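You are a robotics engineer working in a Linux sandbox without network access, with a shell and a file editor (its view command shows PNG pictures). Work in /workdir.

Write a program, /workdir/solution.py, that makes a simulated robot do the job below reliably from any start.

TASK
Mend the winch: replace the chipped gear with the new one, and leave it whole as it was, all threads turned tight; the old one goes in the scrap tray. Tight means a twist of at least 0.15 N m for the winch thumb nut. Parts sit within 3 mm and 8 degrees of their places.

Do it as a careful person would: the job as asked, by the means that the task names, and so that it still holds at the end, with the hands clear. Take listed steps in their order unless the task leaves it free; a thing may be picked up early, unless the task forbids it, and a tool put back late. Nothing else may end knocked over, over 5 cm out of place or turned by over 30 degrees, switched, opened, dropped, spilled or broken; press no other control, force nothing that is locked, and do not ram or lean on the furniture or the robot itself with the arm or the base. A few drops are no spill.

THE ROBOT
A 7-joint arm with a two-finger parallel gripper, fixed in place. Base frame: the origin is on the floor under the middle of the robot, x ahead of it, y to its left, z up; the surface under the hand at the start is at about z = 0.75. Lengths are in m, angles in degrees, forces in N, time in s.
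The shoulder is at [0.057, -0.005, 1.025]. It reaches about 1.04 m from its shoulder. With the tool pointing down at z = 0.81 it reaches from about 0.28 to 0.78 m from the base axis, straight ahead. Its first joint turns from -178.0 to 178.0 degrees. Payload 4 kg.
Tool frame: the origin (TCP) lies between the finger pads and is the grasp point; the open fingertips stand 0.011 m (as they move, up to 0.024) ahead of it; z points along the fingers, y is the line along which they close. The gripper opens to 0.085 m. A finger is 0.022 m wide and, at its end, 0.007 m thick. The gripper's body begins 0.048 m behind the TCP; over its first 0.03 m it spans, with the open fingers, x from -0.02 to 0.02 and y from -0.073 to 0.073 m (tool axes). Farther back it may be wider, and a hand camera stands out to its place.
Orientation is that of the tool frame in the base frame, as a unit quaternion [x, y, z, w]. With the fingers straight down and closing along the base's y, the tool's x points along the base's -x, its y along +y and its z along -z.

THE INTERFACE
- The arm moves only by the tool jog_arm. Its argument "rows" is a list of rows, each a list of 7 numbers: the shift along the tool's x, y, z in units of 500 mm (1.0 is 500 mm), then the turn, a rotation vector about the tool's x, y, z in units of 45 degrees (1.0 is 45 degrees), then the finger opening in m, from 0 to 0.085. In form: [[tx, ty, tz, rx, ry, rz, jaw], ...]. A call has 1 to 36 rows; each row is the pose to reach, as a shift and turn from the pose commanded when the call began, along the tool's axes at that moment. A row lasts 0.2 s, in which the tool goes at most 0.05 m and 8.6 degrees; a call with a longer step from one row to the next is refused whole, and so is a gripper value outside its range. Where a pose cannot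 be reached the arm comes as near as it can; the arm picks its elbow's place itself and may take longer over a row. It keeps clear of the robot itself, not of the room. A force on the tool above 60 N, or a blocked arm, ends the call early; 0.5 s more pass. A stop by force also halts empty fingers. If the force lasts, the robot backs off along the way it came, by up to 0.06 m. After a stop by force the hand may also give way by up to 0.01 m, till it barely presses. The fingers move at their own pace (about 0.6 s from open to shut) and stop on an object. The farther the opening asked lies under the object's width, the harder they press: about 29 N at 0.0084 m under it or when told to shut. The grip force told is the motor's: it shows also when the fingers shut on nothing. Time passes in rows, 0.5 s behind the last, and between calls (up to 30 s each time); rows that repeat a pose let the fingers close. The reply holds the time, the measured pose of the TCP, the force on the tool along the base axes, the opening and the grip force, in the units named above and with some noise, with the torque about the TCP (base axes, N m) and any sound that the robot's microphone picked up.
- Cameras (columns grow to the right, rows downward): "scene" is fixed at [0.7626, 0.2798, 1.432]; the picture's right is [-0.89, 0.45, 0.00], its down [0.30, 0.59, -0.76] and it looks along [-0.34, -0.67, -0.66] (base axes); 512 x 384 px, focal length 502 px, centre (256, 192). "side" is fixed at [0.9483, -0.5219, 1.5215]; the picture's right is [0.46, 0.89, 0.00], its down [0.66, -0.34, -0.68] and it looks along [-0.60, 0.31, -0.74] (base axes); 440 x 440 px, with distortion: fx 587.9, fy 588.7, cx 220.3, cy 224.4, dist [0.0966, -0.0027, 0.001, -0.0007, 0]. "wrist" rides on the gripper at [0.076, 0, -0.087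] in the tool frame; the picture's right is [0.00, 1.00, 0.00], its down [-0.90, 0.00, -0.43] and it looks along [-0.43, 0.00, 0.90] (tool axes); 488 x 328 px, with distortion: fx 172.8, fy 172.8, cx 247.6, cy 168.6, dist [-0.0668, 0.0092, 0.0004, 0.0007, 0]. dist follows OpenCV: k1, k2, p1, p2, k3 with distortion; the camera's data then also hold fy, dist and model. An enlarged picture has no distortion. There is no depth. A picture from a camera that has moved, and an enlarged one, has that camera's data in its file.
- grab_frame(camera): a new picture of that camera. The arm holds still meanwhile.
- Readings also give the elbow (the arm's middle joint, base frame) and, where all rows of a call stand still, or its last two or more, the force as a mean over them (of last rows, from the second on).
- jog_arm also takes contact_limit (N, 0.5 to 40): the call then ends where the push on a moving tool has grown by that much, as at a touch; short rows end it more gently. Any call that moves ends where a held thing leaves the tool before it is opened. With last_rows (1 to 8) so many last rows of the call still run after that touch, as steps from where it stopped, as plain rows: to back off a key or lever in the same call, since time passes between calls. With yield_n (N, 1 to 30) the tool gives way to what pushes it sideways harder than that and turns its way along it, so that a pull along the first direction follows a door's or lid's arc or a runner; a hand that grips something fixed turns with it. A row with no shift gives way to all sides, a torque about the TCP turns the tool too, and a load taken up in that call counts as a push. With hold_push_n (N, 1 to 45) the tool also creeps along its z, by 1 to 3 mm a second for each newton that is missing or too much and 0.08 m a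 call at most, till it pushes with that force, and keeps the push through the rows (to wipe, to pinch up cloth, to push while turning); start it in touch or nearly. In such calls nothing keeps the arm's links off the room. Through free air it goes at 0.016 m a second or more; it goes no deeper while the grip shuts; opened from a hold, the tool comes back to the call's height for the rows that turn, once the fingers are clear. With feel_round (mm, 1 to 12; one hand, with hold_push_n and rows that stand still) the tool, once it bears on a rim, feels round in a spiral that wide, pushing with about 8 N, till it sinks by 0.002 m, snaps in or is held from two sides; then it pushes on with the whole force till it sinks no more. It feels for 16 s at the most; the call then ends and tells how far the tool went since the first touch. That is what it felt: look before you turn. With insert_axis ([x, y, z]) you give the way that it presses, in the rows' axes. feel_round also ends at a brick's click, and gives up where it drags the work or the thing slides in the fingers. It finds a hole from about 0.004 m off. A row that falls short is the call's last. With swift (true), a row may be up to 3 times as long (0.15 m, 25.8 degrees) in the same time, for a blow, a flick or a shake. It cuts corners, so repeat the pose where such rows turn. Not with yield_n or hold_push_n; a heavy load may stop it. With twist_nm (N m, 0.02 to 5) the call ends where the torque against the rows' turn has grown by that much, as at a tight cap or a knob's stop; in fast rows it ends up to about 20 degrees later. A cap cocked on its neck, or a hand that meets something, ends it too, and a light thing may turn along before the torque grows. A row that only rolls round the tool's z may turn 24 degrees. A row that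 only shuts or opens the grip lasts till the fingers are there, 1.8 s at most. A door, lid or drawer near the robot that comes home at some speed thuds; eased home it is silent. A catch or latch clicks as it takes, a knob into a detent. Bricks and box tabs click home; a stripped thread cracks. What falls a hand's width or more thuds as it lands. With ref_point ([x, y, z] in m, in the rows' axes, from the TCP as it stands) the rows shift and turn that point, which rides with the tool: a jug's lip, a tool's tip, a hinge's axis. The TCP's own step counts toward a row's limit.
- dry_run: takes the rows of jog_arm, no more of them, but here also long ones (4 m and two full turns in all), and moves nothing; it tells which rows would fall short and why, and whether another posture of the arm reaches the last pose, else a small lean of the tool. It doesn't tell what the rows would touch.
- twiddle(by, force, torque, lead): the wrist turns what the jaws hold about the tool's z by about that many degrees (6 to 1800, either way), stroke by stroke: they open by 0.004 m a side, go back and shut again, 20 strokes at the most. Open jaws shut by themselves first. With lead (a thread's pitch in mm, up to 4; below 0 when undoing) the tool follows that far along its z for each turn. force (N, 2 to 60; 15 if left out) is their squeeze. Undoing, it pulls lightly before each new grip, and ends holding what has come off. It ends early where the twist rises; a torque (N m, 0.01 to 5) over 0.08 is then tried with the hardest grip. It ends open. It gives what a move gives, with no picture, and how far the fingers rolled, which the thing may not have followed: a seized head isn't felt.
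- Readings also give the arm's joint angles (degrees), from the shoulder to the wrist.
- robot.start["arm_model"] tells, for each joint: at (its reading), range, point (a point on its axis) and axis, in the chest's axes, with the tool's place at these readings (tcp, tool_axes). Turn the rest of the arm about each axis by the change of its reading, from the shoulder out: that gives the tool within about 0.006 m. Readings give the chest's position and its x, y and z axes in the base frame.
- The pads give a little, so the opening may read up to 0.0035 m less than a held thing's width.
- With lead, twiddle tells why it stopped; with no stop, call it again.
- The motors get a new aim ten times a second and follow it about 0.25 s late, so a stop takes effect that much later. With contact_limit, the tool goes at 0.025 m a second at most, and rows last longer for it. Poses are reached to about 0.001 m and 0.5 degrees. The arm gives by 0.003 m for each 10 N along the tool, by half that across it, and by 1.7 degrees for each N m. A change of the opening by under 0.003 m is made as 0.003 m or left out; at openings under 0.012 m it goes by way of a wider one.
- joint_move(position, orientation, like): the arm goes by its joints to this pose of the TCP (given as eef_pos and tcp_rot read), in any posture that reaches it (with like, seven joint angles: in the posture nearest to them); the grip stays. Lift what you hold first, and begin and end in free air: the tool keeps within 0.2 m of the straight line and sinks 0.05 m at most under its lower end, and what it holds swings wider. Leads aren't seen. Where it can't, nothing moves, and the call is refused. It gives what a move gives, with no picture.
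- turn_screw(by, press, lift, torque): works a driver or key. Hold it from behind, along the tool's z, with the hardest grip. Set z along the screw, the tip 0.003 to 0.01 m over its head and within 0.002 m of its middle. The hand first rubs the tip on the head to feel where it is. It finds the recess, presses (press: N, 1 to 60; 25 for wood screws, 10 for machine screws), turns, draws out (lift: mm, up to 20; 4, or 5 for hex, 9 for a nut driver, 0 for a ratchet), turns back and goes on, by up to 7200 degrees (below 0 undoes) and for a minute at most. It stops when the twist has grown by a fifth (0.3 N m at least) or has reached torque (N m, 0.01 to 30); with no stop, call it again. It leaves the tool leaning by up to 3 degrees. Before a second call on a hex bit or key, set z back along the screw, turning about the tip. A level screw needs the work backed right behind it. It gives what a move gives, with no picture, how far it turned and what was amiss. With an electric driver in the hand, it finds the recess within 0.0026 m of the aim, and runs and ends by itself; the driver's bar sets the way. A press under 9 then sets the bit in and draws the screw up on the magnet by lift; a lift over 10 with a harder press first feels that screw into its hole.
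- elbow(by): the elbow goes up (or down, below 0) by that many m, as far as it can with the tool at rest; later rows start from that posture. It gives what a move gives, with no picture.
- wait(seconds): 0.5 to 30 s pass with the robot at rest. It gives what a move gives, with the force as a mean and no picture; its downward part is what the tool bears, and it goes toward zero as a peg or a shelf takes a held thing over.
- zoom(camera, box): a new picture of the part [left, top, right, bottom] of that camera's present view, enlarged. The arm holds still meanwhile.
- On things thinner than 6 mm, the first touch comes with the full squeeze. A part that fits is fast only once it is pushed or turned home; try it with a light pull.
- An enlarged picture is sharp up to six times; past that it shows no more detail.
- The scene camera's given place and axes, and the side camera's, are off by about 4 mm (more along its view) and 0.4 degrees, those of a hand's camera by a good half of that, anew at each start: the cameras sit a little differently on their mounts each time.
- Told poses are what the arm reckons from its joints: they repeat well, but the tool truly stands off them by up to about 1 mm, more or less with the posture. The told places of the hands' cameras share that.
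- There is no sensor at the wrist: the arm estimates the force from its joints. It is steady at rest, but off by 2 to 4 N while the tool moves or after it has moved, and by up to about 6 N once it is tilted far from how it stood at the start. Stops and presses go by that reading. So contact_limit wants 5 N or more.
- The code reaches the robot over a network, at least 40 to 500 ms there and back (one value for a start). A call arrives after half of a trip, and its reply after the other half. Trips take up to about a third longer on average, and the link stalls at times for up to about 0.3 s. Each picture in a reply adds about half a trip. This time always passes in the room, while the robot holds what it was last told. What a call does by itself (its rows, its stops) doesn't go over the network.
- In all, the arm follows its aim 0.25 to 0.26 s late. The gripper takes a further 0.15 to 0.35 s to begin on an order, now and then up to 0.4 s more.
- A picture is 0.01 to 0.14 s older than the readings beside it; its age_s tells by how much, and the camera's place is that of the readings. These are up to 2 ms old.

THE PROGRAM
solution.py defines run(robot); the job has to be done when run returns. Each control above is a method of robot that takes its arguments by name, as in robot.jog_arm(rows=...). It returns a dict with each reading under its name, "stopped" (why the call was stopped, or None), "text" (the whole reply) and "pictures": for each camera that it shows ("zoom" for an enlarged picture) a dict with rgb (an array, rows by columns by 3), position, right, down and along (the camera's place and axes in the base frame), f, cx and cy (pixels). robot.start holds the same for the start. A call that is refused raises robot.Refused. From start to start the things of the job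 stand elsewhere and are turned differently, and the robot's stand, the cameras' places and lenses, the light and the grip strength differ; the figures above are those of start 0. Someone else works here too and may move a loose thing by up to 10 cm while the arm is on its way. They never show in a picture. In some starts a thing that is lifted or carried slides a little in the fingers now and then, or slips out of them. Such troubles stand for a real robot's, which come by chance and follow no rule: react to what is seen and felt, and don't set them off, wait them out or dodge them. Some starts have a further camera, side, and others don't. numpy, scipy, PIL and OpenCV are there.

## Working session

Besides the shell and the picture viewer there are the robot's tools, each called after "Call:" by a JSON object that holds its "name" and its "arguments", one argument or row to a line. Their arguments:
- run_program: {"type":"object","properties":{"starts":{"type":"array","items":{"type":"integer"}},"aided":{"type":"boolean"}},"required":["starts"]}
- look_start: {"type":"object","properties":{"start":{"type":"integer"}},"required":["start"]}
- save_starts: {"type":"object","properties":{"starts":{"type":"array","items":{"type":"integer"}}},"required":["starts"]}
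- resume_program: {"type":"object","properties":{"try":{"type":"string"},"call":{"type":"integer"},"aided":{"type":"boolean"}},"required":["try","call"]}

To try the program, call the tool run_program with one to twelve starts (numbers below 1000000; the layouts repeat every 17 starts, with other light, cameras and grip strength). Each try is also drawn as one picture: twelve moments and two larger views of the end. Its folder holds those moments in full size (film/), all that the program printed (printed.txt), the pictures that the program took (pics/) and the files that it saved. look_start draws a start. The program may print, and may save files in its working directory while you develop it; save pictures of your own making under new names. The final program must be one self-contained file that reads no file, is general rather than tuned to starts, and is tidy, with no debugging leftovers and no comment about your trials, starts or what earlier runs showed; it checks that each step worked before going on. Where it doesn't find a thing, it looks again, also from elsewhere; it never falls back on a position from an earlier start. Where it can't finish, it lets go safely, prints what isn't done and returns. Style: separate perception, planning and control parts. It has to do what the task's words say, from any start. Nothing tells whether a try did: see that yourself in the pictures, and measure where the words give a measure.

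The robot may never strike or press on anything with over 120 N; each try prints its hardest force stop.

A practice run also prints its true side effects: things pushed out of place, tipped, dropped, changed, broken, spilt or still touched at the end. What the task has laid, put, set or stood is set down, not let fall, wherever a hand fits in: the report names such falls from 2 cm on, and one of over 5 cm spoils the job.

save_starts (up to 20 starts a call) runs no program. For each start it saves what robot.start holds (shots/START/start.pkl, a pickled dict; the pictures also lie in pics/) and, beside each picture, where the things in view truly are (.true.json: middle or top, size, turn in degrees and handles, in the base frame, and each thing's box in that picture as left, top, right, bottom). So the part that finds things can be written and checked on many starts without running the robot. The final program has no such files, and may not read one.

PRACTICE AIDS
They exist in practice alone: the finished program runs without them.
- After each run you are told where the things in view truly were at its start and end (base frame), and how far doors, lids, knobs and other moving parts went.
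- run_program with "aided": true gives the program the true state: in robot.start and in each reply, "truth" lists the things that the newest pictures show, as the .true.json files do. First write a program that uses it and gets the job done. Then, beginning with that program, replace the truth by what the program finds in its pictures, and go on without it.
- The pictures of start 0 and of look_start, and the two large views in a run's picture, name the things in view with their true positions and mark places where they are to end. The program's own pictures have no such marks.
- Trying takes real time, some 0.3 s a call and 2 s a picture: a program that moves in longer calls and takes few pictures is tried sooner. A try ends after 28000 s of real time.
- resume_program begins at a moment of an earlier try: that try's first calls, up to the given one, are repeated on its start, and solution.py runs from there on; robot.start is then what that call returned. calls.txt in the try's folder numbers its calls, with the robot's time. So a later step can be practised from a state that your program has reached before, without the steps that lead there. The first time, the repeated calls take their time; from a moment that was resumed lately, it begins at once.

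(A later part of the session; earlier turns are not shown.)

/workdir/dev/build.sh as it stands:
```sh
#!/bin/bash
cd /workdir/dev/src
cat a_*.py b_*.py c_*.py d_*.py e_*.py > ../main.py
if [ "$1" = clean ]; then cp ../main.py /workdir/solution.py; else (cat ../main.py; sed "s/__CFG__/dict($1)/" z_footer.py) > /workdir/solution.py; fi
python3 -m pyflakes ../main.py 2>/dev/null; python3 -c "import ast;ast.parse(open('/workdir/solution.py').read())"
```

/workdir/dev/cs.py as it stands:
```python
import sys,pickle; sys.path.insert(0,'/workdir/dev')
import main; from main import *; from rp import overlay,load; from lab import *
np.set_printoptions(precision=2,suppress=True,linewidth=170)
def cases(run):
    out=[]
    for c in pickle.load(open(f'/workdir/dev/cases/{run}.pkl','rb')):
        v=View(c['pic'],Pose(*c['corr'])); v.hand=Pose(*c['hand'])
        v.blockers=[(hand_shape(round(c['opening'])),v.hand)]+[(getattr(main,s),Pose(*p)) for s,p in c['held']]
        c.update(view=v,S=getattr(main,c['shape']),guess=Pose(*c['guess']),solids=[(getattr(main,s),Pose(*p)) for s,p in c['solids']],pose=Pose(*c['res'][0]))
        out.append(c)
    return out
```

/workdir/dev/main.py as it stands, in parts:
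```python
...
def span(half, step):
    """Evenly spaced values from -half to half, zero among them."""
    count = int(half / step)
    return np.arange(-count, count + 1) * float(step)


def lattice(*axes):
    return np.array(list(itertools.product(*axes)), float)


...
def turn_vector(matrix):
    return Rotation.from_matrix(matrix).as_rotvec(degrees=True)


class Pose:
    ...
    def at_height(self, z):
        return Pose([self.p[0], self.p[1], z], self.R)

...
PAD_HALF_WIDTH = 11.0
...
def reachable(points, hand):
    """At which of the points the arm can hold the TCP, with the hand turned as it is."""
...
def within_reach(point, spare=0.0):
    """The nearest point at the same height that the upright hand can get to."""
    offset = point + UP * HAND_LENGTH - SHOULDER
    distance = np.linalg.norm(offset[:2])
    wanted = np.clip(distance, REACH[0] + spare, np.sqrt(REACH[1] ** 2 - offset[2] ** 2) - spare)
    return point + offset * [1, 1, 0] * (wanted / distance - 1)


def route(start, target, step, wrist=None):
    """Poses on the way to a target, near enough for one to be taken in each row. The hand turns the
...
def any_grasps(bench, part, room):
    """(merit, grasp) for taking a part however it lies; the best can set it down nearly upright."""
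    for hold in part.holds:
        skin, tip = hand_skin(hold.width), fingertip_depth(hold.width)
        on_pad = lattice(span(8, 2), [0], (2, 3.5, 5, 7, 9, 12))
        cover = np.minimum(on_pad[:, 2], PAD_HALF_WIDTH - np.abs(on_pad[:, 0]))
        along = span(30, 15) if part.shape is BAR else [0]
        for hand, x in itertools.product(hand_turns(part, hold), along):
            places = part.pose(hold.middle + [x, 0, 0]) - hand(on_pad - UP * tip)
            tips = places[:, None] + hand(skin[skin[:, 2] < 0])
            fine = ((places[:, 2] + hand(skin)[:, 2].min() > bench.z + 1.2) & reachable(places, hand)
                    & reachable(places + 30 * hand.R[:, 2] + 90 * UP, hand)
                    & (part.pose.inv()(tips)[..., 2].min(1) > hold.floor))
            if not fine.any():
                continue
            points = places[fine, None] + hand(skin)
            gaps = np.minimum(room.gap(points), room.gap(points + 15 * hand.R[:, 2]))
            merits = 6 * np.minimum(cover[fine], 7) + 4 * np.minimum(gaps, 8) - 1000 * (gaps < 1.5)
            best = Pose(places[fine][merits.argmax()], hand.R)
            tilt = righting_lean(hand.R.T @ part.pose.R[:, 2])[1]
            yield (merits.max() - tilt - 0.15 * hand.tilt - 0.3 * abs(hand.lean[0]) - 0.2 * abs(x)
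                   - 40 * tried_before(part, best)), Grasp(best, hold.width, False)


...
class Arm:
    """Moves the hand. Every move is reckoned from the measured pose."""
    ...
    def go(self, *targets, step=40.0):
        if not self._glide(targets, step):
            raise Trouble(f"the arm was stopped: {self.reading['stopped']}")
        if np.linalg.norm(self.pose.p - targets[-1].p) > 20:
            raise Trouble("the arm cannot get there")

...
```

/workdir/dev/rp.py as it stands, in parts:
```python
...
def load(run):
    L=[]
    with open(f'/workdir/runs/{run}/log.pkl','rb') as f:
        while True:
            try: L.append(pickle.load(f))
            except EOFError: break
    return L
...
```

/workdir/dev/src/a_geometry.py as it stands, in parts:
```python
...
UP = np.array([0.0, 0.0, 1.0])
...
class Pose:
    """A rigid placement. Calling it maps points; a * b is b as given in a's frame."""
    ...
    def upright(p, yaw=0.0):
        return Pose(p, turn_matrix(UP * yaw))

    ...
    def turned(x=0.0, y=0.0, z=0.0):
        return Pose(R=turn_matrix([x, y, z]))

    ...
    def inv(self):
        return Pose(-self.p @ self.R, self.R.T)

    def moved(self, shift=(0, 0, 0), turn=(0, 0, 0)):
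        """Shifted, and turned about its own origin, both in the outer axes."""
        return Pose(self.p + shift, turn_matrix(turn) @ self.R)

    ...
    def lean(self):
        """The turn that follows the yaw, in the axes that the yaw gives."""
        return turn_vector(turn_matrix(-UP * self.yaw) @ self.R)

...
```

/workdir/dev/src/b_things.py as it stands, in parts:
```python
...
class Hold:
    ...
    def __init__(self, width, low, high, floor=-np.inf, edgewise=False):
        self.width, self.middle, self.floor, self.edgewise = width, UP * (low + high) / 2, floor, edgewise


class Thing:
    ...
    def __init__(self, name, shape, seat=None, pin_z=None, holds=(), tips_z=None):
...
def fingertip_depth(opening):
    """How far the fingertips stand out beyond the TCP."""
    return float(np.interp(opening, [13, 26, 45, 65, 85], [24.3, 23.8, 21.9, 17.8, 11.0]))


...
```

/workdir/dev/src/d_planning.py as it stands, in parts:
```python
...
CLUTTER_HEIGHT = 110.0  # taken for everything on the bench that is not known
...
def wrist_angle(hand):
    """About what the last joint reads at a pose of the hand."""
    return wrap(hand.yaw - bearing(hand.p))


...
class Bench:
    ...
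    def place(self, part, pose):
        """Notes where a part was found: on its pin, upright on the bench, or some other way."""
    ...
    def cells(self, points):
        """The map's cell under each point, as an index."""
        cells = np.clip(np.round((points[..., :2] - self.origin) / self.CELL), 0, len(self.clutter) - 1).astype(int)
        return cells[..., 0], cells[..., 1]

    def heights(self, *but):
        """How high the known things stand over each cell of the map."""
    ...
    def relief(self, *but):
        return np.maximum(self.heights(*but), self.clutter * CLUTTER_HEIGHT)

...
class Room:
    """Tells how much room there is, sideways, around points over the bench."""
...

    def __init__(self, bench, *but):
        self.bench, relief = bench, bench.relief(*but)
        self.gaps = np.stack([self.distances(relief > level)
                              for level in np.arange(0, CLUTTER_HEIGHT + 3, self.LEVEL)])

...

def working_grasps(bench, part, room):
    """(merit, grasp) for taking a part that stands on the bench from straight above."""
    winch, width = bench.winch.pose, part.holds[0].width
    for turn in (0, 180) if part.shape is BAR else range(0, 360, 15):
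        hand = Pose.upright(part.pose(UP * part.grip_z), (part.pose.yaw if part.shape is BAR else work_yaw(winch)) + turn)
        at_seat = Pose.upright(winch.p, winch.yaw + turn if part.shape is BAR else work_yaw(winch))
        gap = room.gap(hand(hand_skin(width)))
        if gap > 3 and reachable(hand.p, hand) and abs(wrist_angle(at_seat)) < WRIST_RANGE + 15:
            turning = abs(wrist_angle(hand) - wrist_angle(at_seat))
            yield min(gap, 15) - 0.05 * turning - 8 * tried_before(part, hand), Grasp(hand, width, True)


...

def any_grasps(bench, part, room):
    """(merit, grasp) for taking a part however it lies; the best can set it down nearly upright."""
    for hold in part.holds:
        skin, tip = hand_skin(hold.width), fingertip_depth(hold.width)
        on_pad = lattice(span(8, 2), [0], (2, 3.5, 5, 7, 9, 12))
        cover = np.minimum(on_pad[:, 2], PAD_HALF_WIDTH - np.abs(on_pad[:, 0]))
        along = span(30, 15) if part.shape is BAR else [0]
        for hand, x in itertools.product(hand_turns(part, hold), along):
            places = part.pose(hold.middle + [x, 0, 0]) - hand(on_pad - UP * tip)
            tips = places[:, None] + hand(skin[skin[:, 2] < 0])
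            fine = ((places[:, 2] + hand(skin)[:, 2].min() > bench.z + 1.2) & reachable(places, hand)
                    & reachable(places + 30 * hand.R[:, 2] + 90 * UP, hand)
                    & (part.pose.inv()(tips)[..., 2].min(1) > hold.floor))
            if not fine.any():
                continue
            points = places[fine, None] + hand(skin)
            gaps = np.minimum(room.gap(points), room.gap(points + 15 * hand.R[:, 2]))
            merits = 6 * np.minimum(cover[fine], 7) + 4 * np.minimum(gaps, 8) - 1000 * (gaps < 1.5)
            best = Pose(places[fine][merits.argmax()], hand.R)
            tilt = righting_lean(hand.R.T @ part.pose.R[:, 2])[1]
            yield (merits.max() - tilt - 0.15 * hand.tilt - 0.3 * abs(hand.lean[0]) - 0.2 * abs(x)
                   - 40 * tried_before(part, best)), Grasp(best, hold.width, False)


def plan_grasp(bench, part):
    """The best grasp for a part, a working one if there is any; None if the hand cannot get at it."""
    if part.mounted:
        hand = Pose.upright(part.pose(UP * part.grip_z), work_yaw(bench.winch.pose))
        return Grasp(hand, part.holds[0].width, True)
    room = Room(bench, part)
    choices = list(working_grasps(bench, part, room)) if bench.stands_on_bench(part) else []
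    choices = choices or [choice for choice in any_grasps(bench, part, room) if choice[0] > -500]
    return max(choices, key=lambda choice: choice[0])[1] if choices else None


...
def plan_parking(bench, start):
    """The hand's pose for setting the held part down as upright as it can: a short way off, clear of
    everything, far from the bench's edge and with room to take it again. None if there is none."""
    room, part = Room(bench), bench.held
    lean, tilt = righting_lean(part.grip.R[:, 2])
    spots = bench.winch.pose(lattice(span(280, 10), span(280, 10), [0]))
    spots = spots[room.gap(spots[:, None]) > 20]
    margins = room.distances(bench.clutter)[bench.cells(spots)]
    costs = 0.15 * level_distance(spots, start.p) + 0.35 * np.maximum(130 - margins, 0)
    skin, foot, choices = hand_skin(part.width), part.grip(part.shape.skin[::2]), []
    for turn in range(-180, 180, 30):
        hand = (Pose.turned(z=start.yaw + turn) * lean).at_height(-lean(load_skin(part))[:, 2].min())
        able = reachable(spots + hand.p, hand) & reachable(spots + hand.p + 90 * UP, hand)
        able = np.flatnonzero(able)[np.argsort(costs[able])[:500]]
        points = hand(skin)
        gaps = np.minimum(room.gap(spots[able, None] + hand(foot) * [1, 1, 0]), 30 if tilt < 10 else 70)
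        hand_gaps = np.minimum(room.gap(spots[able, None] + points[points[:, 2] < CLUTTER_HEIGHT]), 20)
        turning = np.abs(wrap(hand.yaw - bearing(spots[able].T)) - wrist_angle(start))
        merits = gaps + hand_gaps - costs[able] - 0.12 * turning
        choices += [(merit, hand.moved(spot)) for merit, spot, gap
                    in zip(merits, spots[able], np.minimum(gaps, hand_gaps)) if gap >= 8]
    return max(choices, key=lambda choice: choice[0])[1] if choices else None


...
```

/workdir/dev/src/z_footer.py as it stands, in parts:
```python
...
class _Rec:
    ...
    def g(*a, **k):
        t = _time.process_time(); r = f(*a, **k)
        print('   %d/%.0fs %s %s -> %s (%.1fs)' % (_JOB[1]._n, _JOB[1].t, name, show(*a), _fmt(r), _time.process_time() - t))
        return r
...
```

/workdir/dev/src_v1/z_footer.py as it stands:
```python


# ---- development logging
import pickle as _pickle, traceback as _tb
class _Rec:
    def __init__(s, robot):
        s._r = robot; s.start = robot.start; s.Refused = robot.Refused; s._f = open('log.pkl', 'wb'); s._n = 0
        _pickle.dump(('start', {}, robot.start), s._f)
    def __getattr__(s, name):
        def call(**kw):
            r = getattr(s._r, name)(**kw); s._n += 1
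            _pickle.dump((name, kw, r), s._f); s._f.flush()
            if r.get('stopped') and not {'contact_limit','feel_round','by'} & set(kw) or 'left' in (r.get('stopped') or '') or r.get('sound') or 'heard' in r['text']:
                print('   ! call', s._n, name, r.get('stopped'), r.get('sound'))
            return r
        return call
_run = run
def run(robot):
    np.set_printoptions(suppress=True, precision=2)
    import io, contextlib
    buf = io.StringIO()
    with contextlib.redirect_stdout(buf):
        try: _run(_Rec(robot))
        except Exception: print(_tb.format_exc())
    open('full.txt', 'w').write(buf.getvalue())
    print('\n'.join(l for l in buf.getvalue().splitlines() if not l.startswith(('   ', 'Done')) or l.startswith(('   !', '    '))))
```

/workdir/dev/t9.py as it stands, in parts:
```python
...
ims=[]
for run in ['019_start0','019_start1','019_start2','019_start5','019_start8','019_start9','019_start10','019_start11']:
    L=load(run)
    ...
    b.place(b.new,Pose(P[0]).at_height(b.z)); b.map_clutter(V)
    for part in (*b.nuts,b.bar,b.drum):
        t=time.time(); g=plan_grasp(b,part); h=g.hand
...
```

View /workdir/v/m.png

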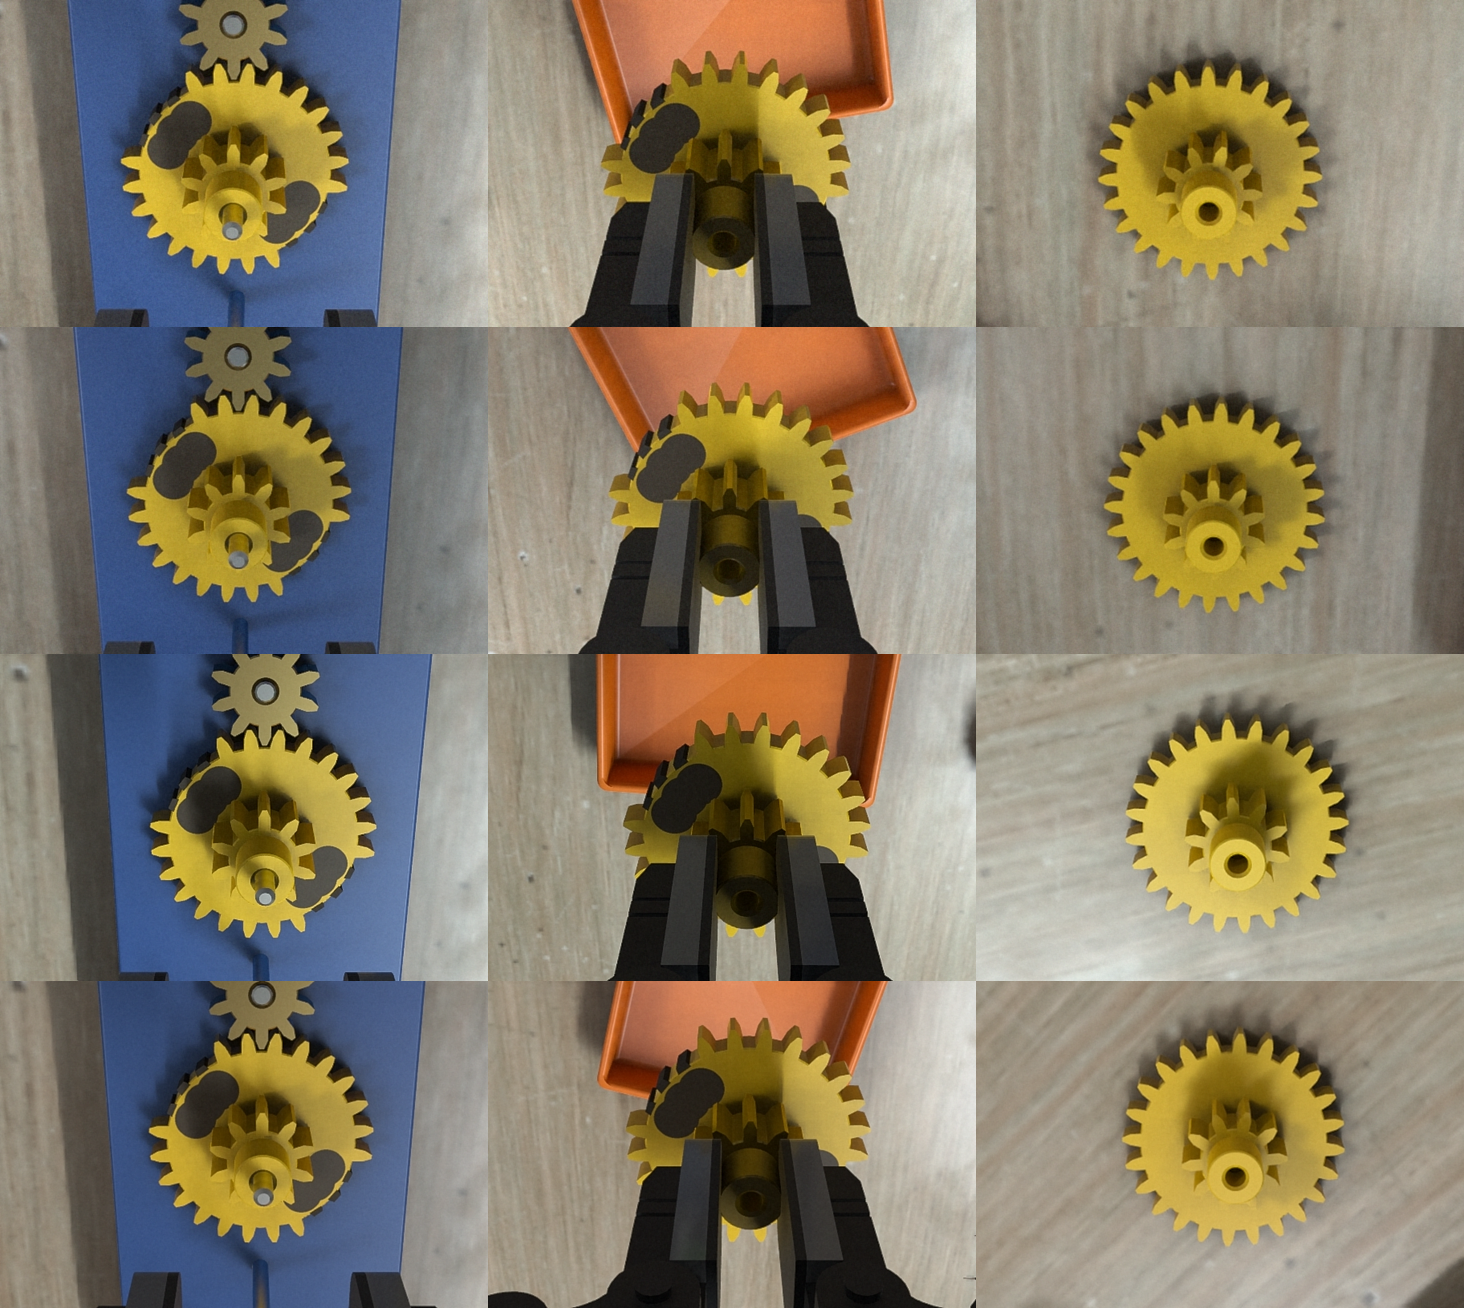

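```bash
cd /workdir && sed -i 's/^LEANS = lattice(span(36, 18), np.arange(-60, 43, 6))  # about the hand.s x and y, as the bench allows/LEANS = lattice(span(36, 18), np.arange(-60, 43, 6), [0])  # of the hand, as far as the bench allows/' dev/src/d_planning.py && dev/build.sh && python3 dev/t9.py
```

```text
019_start0 tray 0.96 [ 440.07 -473.08  749.7 ] [[656.0, -180.0], [534.0, -708.0]] 0.2s
   first thumb nut [50. 80.  0.] turn -1 cross 97 regrasp True 53 0.5s
   second thumb nut [-60.  80.   0.] turn -3 cross 97 regrasp True -57 0.4s
   bridge bar [-120.   70.    0.] turn -81 cross 97 regrasp True -81 0.4s
   drum gear [-10.  80.   0.] turn -3 cross 80 regrasp True -1 0.4s
019_start1 tray 0.96 [  74.32 -649.46  749.4 ] [[396.0, -549.0], [-27.0, -882.0]] 0.3s
   first thumb nut [30. 80.  0.] turn -0 cross 97 regrasp True 55 0.4s
   second thumb nut [-80.  80.   0.] turn -2 cross 97 regrasp True -56 0.4s
   bridge bar [-130.   70.    0.] turn -81 cross 97 regrasp True -81 0.4s
   drum gear [-30.  80.   0.] turn -2 cross 80 regrasp True -0 0.3s
019_start2 tray 0.91 [  10.04 -574.65  749.7 ] [[166.0, -546.0], [-124.0, -877.0]] 0.2s
   first thumb nut [110.  70.   0.] turn -5 cross 97 regrasp True 4 0.4s
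   second thumb nut [-130.  -20.    0.] turn -25 cross 97 regrasp True -4 0.4s
   bridge bar [170.  90.   0.] turn -77 cross 97 regrasp True -77 0.4s
   drum gear [50. 90.  0.] turn -9 cross 80 regrasp True -7 0.3s
019_start5 tray 0.94 [  35.48 -510.12  749.5 ] [[182.0, -495.0], [-66.0, -828.0]] 0.2s
   first thumb nut [110.  70.   0.] turn -6 cross 97 regrasp True 3 0.4s
   second thumb nut [-130.   20.    0.] turn -55 cross 97 regrasp True -4 0.4s
   bridge bar [ 60. 110.   0.] turn 20 cross 97 regrasp True 20 0.4s
   drum gear [-120.   70.    0.] turn 7 cross 87 regrasp True -6 0.4s
019_start8 tray 0.94 [ 136.87 -491.62  749.7 ] [[256.0, -400.0], [44.0, -775.0], [-2.0, -782.0]] 0.3s
   first thumb nut [90. 80.  0.] turn -6 cross 97 regrasp True 34 0.4s
   second thumb nut [-60.  80.   0.] turn -5 cross 97 regrasp True -59 0.4s
   bridge bar [150.  60.   0.] turn 77 cross 97 regrasp True 77 0.4s
   drum gear [10. 90.  0.] turn -7 cross 80 regrasp True -6 0.4s
019_start9 tray 0.83 [ 116.5  -613.23  748.8 ] [[336.0, -479.0], [-12.0, -827.0], [-45.0, -831.0]] 0.2s
   first thumb nut [110.  70.   0.] turn -6 cross 97 regrasp True 4 0.4s
   second thumb nut [-100.   80.    0.] turn -0 cross 97 regrasp True -9 0.4s
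   bridge bar [-240.   80.    0.] turn 20 cross 97 regrasp True 20 0.4s
   drum gear [-30.  90.   0.] turn -3 cross 80 regrasp True -1 0.4s
019_start10 tray 0.89 [ 138.59 -633.93  749.5 ] [[357.0, -479.0], [-19.0, -828.0]] 0.2s
   first thumb nut [120.  70.   0.] turn -7 cross 97 regrasp True 3 0.4s
   second thumb nut [-80.  80.   0.] turn -2 cross 97 regrasp True -41 0.4s
   bridge bar [-210.   70.    0.] turn 17 cross 97 regrasp True -163 0.4s
   drum gear [-10.  90.   0.] turn -5 cross 80 regrasp True -3 0.4s
019_start11 tray 0.94 [  52.18 -487.46  749.6 ] [[335.0, -533.0], [170.0, -863.0], [-118.0, -775.0]] 0.2s
   first thumb nut [110.  70.   0.] turn -7 cross 97 regrasp True 2 0.4s
   second thumb nut [-30.  80.   0.] turn -7 cross 97 regrasp True -60 0.4s
   bridge bar [ 90. 120.   0.] turn 16 cross 97 regrasp True 16 0.4s
   drum gear [  -0. -100.    0.] turn 1 cross 80 regrasp True 3 0.4s
```

View /workdir/v/m.png

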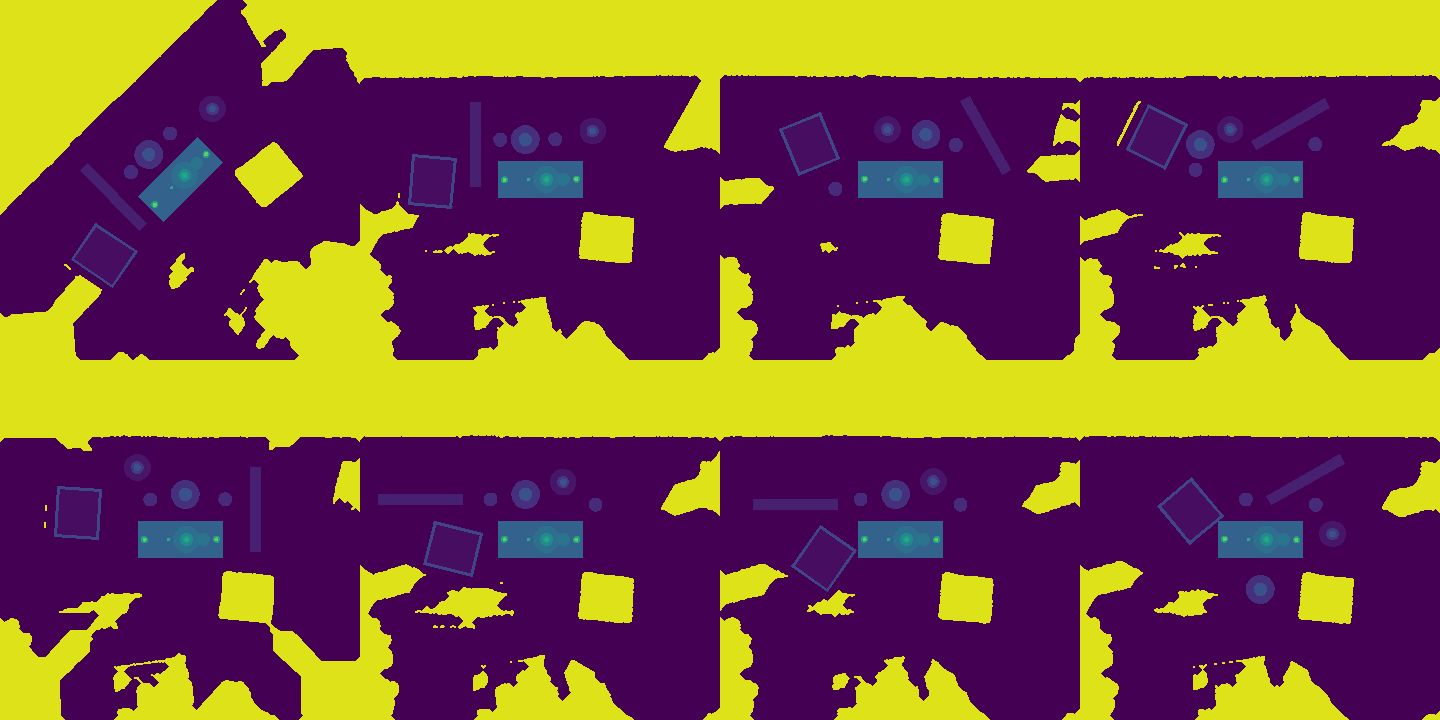

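```bash
cd /workdir/dev/src && cat > ../ed.py <<'E'
import os
os.chdir('/workdir/dev/src')
a,t,c,d,e,z='a_geometry.py b_things.py c_perception.py d_planning.py e_control.py z_footer.py'.split()
def sub(path, old, new, count=1):
    s=open(path).read(); assert s.count(old)>=1,(path,old); open(path,'w').write(s.replace(old,new,count))
def cut(path, a, b, new):
    s=open(path).read(); i=s.index(a); j=s.index(b,i); open(path,'w').write(s[:i]+new+s[j:])
E
python3 - <<'E'
exec(open('/workdir/dev/ed.py').read())
sub(d,'''    def __init__(self, bench, *but):
        self.bench, relief = bench, bench.relief(*but)
        self.gaps''','''    def __init__(self, bench, relief):
        self.bench = bench
        self.gaps''')
sub(d,'''def working_grasps(bench, part, room):
    """(merit, grasp) for taking a part that stands on the bench from straight above."""
    winch, width = bench.winch.pose, part.holds[0].width
''','''def working_grasps(bench, part):
    """(merit, grasp) for taking a part that stands on the bench from straight above."""
    winch, width, room = bench.winch.pose, part.holds[0].width, Room(bench, bench.relief(part))
''')
sub(d,'''            turning = abs(wrist_angle(hand) - wrist_angle(at_seat))
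''','''            turning = abs(wrist_angle(hand) - wrist_angle(at_seat)) + 0.3 * abs(wrist_angle(at_seat))
''')
sub(d,'''def any_grasps(bench, part, room):
    """(merit, grasp) for taking a part however it lies; the best can set it down nearly upright."""
''','''def any_grasps(bench, part):
    """(merit, grasp) for taking a part however it lies; the best can set it down nearly upright.
    The hand shuns clutter, but may feel its way in over it, since most of that is low."""
    room, clutter = Room(bench, bench.heights(part)), ndimage.binary_dilation(bench.clutter, iterations=3)
''')
sub(d,'''            merits = 6 * np.minimum(cover[fine], 7) + 4 * np.minimum(gaps, 8) - 1000 * (gaps < 1.5)
''','''            depths = (clutter[bench.cells(points)] * np.maximum(bench.z + CLUTTER_HEIGHT - points[..., 2], 0)).max(1)
            merits = 6 * np.minimum(cover[fine], 7) + 4 * np.minimum(gaps, 8) - depths - 1000 * (gaps < 1.5)
''')
sub(d,'''    room = Room(bench, part)
    choices = list(working_grasps(bench, part, room)) if''','''    choices = list(working_grasps(bench, part)) if''')
sub(d,'any_grasps(bench, part, room) if','any_grasps(bench, part) if')
sub(d,'room, part = Room(bench), bench.held','room, part = Room(bench, bench.relief()), bench.held')
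E
cd /workdir && dev/build.sh && python3 dev/t9.py | head -5
cat > dev/t10.py <<'E'
exec(open('/workdir/dev/t9.py').read().split("    for part in (*b.nuts")[0].replace("['019_start0','019_start1','019_start2','019_start5','019_start8','019_start9','019_start10','019_start11']","['019_start1']"))
for part in (*b.nuts,b.bar,b.drum,b.old): part.lost=True; part.mounted=False
rng=np.random.default_rng(0)
for part,tilts in ((b.nuts[0],(90,180)),(b.drum,(23.6,140.6,180)),(b.old,(131.6,)),(b.bar,(90,))):
  for tilt in tilts:
   for k in range(3):
    R=Pose.turned(z=rng.uniform(0,360))*Pose.turned(x=tilt)
    p=b.winch.pose([rng.uniform(-100,20),[110,75,-100][k],0])
    pose=R.moved(p-UP*R(part.shape.corners)[:,2].min()); b.place(part,pose)
    t=time.time(); g=plan_grasp(b,part)
    if g is None: print(part.name,tilt,'NONE'); continue
    part.grip=g.hand.inv()*pose; part.width=g.width; b.held=part; t1=time.time()-t
    q=plan_parking(b,g.hand); b.held=None
    print(part.name,tilt,'r%.0f'%np.linalg.norm(p[:2]),'w%.0f'%g.width,'lean',g.hand.lean[:2].round(),'wr %.0f'%wrist_angle(g.hand),'pad',(part.grip(part.shape.middle)+UP*fingertip_depth(g.width)).round(1),'%.1fs'%t1,'->',q and (b.winch.pose.inv()(q.p).round(),q.lean[:2].round(),'wr %.0f'%wrist_angle(q),'tilt %.0f'%(q*part.grip).tilt,'fall %.0f'%((q*part.grip)(part.shape.corners)[:,2].min()-b.z)))
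   part.lost=True
E
python3 dev/t10.py | sed 's/array//g'
```

```text
019_start0 tray 0.96 [ 440.07 -473.08  749.7 ] [[656.0, -180.0], [534.0, -708.0]] 0.2s
   first thumb nut [50. 80.  0.] turn -1 cross 97 regrasp True 53 0.5s
   second thumb nut [-60.  80.   0.] turn -3 cross 97 regrasp True -57 0.4s
   bridge bar [-120.   70.    0.] turn -81 cross 97 regrasp True -81 0.4s
   drum gear [-10.  80.   0.] turn -3 cross 80 regrasp True -1 0.4s
019_start1 tray 0.96 [  74.32 -649.46  749.4 ] [[396.0, -549.0], [-27.0, -882.0]] 0.3s
first thumb nut 90 r580 w26 lean [  0. -20.] wr 27 pad [-4. -0.  7.] 0.3s -> (([-80., 120.,  25.]), ([-0., 42.]), 'wr 58', 'tilt 28', 'fall 5')
first thumb nut 90 r603 w26 lean [-0. 10.] wr -4 pad [-4. -0.  7.] 0.2s -> (([-100.,  120.,   22.]), ([ -0., -60.]), 'wr 85', 'tilt 20', 'fall 0')
first thumb nut 90 r804 w26 lean [15.  0.] wr -89 pad [4. 0. 5.] 0.2s -> (([-150.,  120.,   22.]), ([  0., -60.]), 'wr -112', 'tilt 30', 'fall 5')
first thumb nut 180 r604 w26 lean [-0. 40.] wr -108 pad [ 8. -0.  2.] 0.4s -> (([-40., 120.,  35.]), ([-36., -60.]), 'wr -77', 'tilt 75', 'fall 20')
first thumb nut 180 r646 w26 lean [ 0. 40.] wr 107 pad [ 8. -0.  2.] 0.4s -> (([-10., 120.,  35.]), ([-36., -60.]), 'wr 108', 'tilt 75', 'fall 20')
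first thumb nut 180 r770 w26 lean [ 0. 30.] wr -125 pad [8. 0. 2.] 0.3s -> (([-100.,  120.,   35.]), ([-36., -60.]), 'wr -71', 'tilt 84', 'fall 20')
drum gear 23.6 r570 w55 lean [0. 6.] wr 109 pad [-4.  0.  7.] 1.1s -> (([-120.,   90.,   23.]), ([ 0., 30.]), 'wr 112', 'tilt 0', 'fall 1')
drum gear 23.6 r609 w24 lean [  0. -24.] wr 63 pad [-4.   0.  -5.7] 1.3s -> (([-120.,   80.,   42.]), ([0., 0.]), 'wr 66', 'tilt 0', 'fall 0')
drum gear 23.6 r789 w55 lean [  6. -17.] wr -55 pad [-4. -0.  7.] 0.5s -> (([ -30., -130.,   25.]), ([  0., -42.]), 'wr -55', 'tilt 2', 'fall -0')
drum gear 140.6 r588 w55 lean [-0. 41.] wr 83 pad [ 4. -0. 12.] 1.0s -> (([-100.,  120.,   21.]), ([  0., -60.]), 'wr 88', 'tilt 40', 'fall 0')
drum gear 140.6 r607 w55 lean [-0. 11.] wr -9 pad [-4. -0.  7.] 0.5s -> (([-70., 120.,  40.]), ([-36., -60.]), 'wr 107', 'tilt 67', 'fall 6')
drum gear 140.6 r793 w55 lean [-10. -11.] wr 31 pad [-8.  -0.   3.5] 0.5s -> (([-270.,  110.,   39.]), ([-36.,  42.]), 'wr 19', 'tilt 84', 'fall 6')
drum gear 180 r586 w55 lean [-0. 40.] wr -116 pad [-2.  0.  7.] 1.6s -> (([-120.,  120.,   40.]), ([-36., -60.]), 'wr -81', 'tilt 75', 'fall 7')
drum gear 180 r649 w55 lean [ -0. -40.] wr -60 pad [-2.  0.  7.] 1.4s -> (([ 30., 110.,  39.]), ([-36.,  42.]), 'wr 28', 'tilt 92', 'fall 5')
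drum gear 180 r793 w55 lean [ 0. 20.] wr 137 pad [-4.  0.  7.] 0.5s -> (([-60., 120.,  40.]), ([-36., -60.]), 'wr 103', 'tilt 93', 'fall 5')
chipped gear 131.6 r586 w51 lean [-12.  32.] wr -128 pad [-2. -0.  7.] 0.7s -> (([-110.,  110.,   28.]), ([ -0., -60.]), 'wr -94', 'tilt 40', 'fall 0')
chipped gear 131.6 r634 w51 lean [-11.  22.] wr 30 pad [ 6. -0.  5.] 0.5s -> (([-30., 120.,  24.]), ([  0., -60.]), 'wr 60', 'tilt 50', 'fall 0')
chipped gear 131.6 r780 w51 lean [-11. -12.] wr -17 pad [8.  0.  3.5] 0.4s -> (([-100.,  110.,   40.]), ([-36.,  42.]), 'wr 41', 'tilt 75', 'fall 0')
bridge bar 90 r613 w10 lean [ 0. -0.] wr 55 pad [-4. -0.  7.] 0.5s -> (([-80., 110.,  31.]), ([36., -0.]), 'wr 33', 'tilt 54', 'fall 6')
bridge bar 90 r617 w10 lean [ 0. -0.] wr -134 pad [-19.   0.   7.] 0.4s -> (([-120.,   80.,   31.]), ([36., -0.]), 'wr -41', 'tilt 54', 'fall 6')
bridge bar 90 NONE
```

```bash
cd /workdir && python3 - <<'E'
exec(open('/workdir/dev/ed.py').read())
sub(d,'LEANS = lattice(span(36, 18), np.arange(-60, 43, 6), [0])  # of the hand, as far as the bench allows',
 'LEANS = np.vstack([lattice([0], np.arange(-60, 43, 6), [0]), lattice([-46, 46], [0], [0])])  # that the bench allows')
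sub(d,'''        cover = np.minimum(on_pad[:, 2], PAD_HALF_WIDTH - np.abs(on_pad[:, 0]))
''','''        cover = np.minimum(np.minimum(on_pad[:, 2], PAD_HALF_WIDTH - np.abs(on_pad[:, 0])), 6) - 0.1 * np.abs(on_pad[:, 0])
''')
sub(d,'merits = 6 * np.minimum(cover[fine], 7) +','merits = 5 * cover[fine] +')
E
dev/build.sh && cat dev/main.py > solution.py && cat >> solution.py <<'E'

def run(robot):
    import pickle
    arm = Arm(robot); out = []; shown = 0
    for r in (480, 600, 700):
        for w in (-135, -90, -45, 0, 45, 90, 135):
            p = Pose.turned(z=-65)([r, 0, 950]); up = Pose.upright(within_reach(p), -65 + w)
            arm.go(up)
            for lx, ly in ((0, -60), (0, -40), (0, -20), (0, 20), (0, 42), (46, 0), (-46, 0)):
                top = Pose.upright(p, -65 + w).at_height(900) * Pose.turned(lx, ly); low = top.at_height(778)
                path = route(arm.pose, top, 40) + route(top, low, 40)
                poses = [arm.pose.inv() * q for q in path]
                rows = [[*(arm.FLIP * q.p / 500).tolist(), *(arm.FLIP * turn_vector(q.R) / 45).tolist(), 0.05] for q in poses]
                rep = robot.dry_run(rows=rows)
                out.append((r, w, lx, ly, bool(reachable(low.p, low) and reachable(top.p, top)), len(rows), rep, arm.reading['joint angles']))
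    pickle.dump(out, open('dry.pkl', 'wb')); print(out[0][6])
E
```

```text
(no output)
```

Call:
{"name": "run_program", "arguments": {
  "starts": [4],
  "aided": true
}}

```text
start 4: the program ran to its end; ended at 63 s after 170 calls; force stops 0; side effects: none; picture: runs/020_start4/film.png
truly, at the start (base frame, m): new gear middle [0.384, -0.369, 0.764], turned 148.0 degrees; drum gear middle [0.218, -0.495, 0.8], turned 180.0 degrees; bridge bar middle [0.242, -0.495, 0.821], turned 180.0 degrees; winch thumb nut middle [0.314, -0.495, 0.833], turned 180.0 degrees; winch thumb nut middle [0.17, -0.495, 0.833], turned 180.0 degrees; chipped gear middle [0.254, -0.495, 0.8], turned 180.0 degrees; scrap tray top [0.162, -0.382, 0.754], turned 171.0 degrees; scrap tray middle [0.162, -0.382, 0.762], turned 171.0 degrees; dynamo crank middle [0.336, -0.607, 0.818], turned to 0.0 degrees (shut 0.0, open 360.0); hand dynamo middle [0.37, -0.61, 0.773], turned 175.0 degrees; propeller middle [0.221, -0.739, 0.81], turned -172.0 degrees; fan switch middle [0.127, -0.763, 0.776], turned to -14.0 degrees (shut -14.0, open 14.0)
truly, at the end (base frame, m): new gear middle [0.384, -0.369, 0.764], turned 148.0 degrees; drum gear middle [0.218, -0.495, 0.8], turned 180.0 degrees; bridge bar middle [0.242, -0.495, 0.821], turned 180.0 degrees; winch thumb nut middle [0.314, -0.495, 0.833], turned 180.0 degrees; winch thumb nut middle [0.17, -0.495, 0.833], turned 180.0 degrees; chipped gear middle [0.254, -0.495, 0.8], turned 180.0 degrees; scrap tray top [0.162, -0.382, 0.754], turned 171.0 degrees; dynamo crank middle [0.336, -0.607, 0.818], turned to 0.0 degrees (shut 0.0, open 360.0); propeller middle [0.221, -0.739, 0.81], turned -172.0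 degrees; hand dynamo middle [0.37, -0.61, 0.773], turned 175.0 degrees; propeller middle [0.34, -0.808, 0.812], turned 138.0 degrees; lamp head middle [0.464, -0.819, 0.955], turned to -0.0 degrees (shut 0.0, open 60.0); battery fan model middle [0.185, -0.785, 0.786], turned -172.0 degrees; double-a battery middle [0.18, -0.798, 0.768], turned -82.0 degrees; fan switch middle [0.127, -0.763, 0.776], turned to -14.0 degrees (shut -14.0, open 14.0); double-a battery middle [0.166, -0.804, 0.768], turned 98.0 degrees
truly, parts that move: dynamo crank turns from 0 (shut) to 360 (open) degrees: 0 at the start, 0 to 0 on the way, 0 at the end; fan switch turns from -14 (shut) to 14 (open) degrees: -14 at the start, -14 to -14 on the way, -14 at the end; lamp head turns from 0 (shut) to 60 (open) degrees: -0 at the start, -0 to -0 on the way, -0 at the end
stopped': None, 'text': 'every row is in reach', 'every row is in reach': '', 'truth': [{'name': 'new gear', 'centre': [0.384, -0.369, 0.764], 'size': [0.051, 0.051, 0.029], 'yaw': 148.0, 'tilt': 0, 'foot_top_z': [0.75, 0.779]}, {'name': 'drum gear', 'centre': [0.218, -0.495, 0.8], 'size': [0.055, 0.055, 0.029], 'yaw': 180.0, 'tilt': 0, 'foot_top_z': [0.786, 0.815]}, {'name': 'bridge bar', 'centre': [0.242, -0.495, 0.821], 'size': [0.168, 0.02, 0.01], 'yaw': 180.0, 'tilt': 0, 'foot_top_z': [0.816, 0.826]}, {'name': 'winch thumb nut', 'centre': [0.314, -0.495, 0.833], 'size': [0.026, 0.026, 0.014], 'yaw': 180.0, 'tilt': 0, 'foot_top_z': [0.826, 0.84]}, {'name': 'winch thumb nut', 'centre': [0.17, -0.495, 0.833], 'size': [0.026, 0.026, 0.014], 'yaw': 180.0, 'tilt': 0, 'foot_top_z': [0.826, 0.84]}, {'name': 'chipped gear', 'centre': [0.254, -0.495, 0.8], 'size': [0.051, 0.051, 0.029], 'yaw': 180.0, 'tilt': 0, 'foot_top_z':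 [0.786, 0.815]}, {'name': 'scrap tray', 'top': [0.162, -0.382, 0.754], 'size': [0.08, 0.092], 'yaw': 171.0}, {'name': 'scrap tray', 'centre': [0.162, -0.382, 0.762], 'size': [0.088, 0.1, 0.024], 'yaw': 171.0, 'tilt': 0, 'foot_top_z': [0.75, 0.774]}, {'name': 'dynamo crank', 'centre': [0.336, -0.607, 0.818], 'handles': [[0.33, -0.607, 0.826]], 'moves': 'turns', 'axis': [0.0, 0.0, -1.0], 'pivot': [0.37, -0.61, 0.804], 'now': 0.0, 'shut_open': [0.0, 360.0]}, {'name': 'hand dynamo', 'centre': [0.37, -0.61, 0.773], 'size': [0.104, 0.092, 0.046], 'yaw': 175.0, 'tilt': 0, 'foot_top_z': [0.75, 0.796]}, {'name': 'propeller', 'centre': [0.221, -0.739, 0.81], 'size': [0.078, 0.078, 0.013], 'yaw': -172.0, 'tilt': 90, 'foot_top_z': [0.771, 0.849]}, {'name': 'fan switch', 'centre': [0.127, -0.763, 0.776], 'handles': [[0.126, -0.763, 0.778]], 'moves': 'turns', 'axis': [-0.14, 0.99, 0.0], 'pivot': [0.127, -0.763, 0.774], 'now': -14.0, 'shut_open': [-14.0, 14.0]}, {'name': 'battery fan model', 'centre': [0.185, -0.785, 0.786], 'size': [0.15, 0.1, 0.072], 'yaw': -172.0, 'tilt': 0, 'foot_top_z': [0.75, 0.822]}, {'name': 'double-a battery', 'centre': [0.18, -0.798, 0.768], 'size': [0.05, 0.014, 0.014], 'yaw': -82.0, 'tilt': 0, 'foot_top_z': [0.761, 0.775]}, {'name': 'double-a battery', 'centre': [0.166, -0.804, 0.768], 'size': [0.05, 0.014, 0.014], 'yaw': 98.0, 'tilt': 0, 'foot_top_z': [0.761, 0.775]}, {'name': 'propeller', 'centre': [0.34, -0.808, 0.812], 'size': [0.078, 0.078, 0.013], 'yaw': 138.0, 'tilt': 90, 'foot_top_z': [0.758, 0.866]}], 'pictures': {}}
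```

```bash
cd /workdir && python3 - <<'E'
import pickle,collections
O=pickle.load(open('runs/020_start4/dry.pkl','rb'))
print('leans: (0,-60),(0,-40),(0,-20),(0,20),(0,42),(46,0),(-46,0); mine/true')
for i in range(0,len(O),7):
    print(O[i][0],O[i][1],'j7 %.0f'%O[i][7][6],' '.join('%d/%d'%(o[4],o[6]['text'].startswith('every')) for o in O[i:i+7]))
for o in [o for o in O if not o[6]['text'].startswith('every')][::6]: print(o[:6],o[6]['text'][:330])
E
```

```text
leans: (0,-60),(0,-40),(0,-20),(0,20),(0,42),(46,0),(-46,0); mine/true
480 -135 j7 -126 0/1 0/1 1/1 1/1 0/1 0/1 0/1
480 -90 j7 -85 1/1 1/1 1/1 1/1 1/1 0/1 0/1
480 -45 j7 -45 0/1 0/1 0/1 1/1 1/1 0/1 1/1
480 0 j7 -6 0/0 0/1 0/1 1/1 0/1 1/1 1/1
480 45 j7 34 0/1 0/1 1/1 1/1 1/1 1/1 0/1
480 90 j7 72 1/1 1/1 1/1 1/1 1/1 0/1 0/1
480 135 j7 110 0/0 0/1 1/1 0/1 0/1 0/1 0/1
600 -135 j7 -125 0/0 0/1 1/1 1/1 0/1 0/1 0/0
600 -90 j7 -85 1/1 1/1 1/1 1/1 1/1 0/1 0/0
600 -45 j7 -45 0/1 0/1 1/1 1/1 0/0 0/1 0/0
600 0 j7 -5 0/1 0/1 1/1 1/1 0/0 1/1 1/1
600 45 j7 35 0/1 0/1 1/1 1/1 0/0 0/0 0/1
600 90 j7 76 1/1 1/1 1/1 1/1 1/1 0/0 0/1
600 135 j7 117 0/0 0/0 1/1 1/1 0/1 0/0 0/1
700 -135 j7 -130 0/0 0/0 0/0 1/1 0/1 0/1 0/0
700 -90 j7 -86 1/1 1/1 1/1 1/1 0/1 0/1 0/0
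700 -45 j7 -43 0/1 0/1 1/1 0/0 0/0 0/1 0/0
700 0 j7 1 0/1 0/1 1/1 0/0 0/0 0/1 1/1
700 45 j7 45 0/1 1/1 1/1 0/0 0/0 0/0 0/1
700 90 j7 89 0/0 0/1 1/1 1/1 1/1 0/0 0/1
700 135 j7 132 0/0 0/0 0/0 1/1 0/1 0/0 0/1
(480, 0, 0, -60, False, 13) would fall short: row 8, 9, 10, 11, 12, 13 (row 8: joint 4 at its end (1 is at the shoulder); short by 0.003 m and 3.0 degrees; no clear posture reaches the last pose from here; it does with the tool turned by [3.0, -7.0, 13.0] degrees about the base axes)
(600, -45, -46, 0, False, 11) would fall short: row 7, 8, 9, 10, 11 (row 7: joint 6 at its end (1 is at the shoulder); short by 0.007 m and 7.0 degrees; no clear posture reaches the last pose from here; it does with the tool turned by [-11.0, -7.0, 8.0] degrees about the base axes)
(600, 135, 0, -40, False, 10) would fall short: row 6, 7, 8, 9, 10 (row 6: joint 6 at its end (1 is at the shoulder); short by 0.008 m and 7.0 degrees; no clear posture reaches the last pose from here; it does with the tool turned by [-13.0, -4.0, -7.0] degrees about the base axes)
(700, -90, -46, 0, False, 11) would fall short: row 2, 3, 4, 5, 6, 7, 8, 9, 10, 11 (row 2: joint 4 at its end (1 is at the shoulder); short by 0.009 m and 9.0 degrees; no clear posture reaches the last pose from here)
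(700, 45, 0, 20, False, 7) would fall short: row 2, 3, 4, 5, 6, 7 (row 2: joint 4 at its end (1 is at the shoulder); short by 0.013 m and 6.0 degrees; no clear posture reaches the last pose from here; it does with the tool turned by [-13.0, -7.0, 4.0] degrees about the base axes)
(700, 135, 0, -40, False, 10) would fall short: row 2, 3, 4, 5, 6, 7, 8, 9, 10 (row 2: joint 4 at its end (1 is at the shoulder); short by 0.009 m and 7.0 degrees; no clear posture reaches the last pose from here)
```

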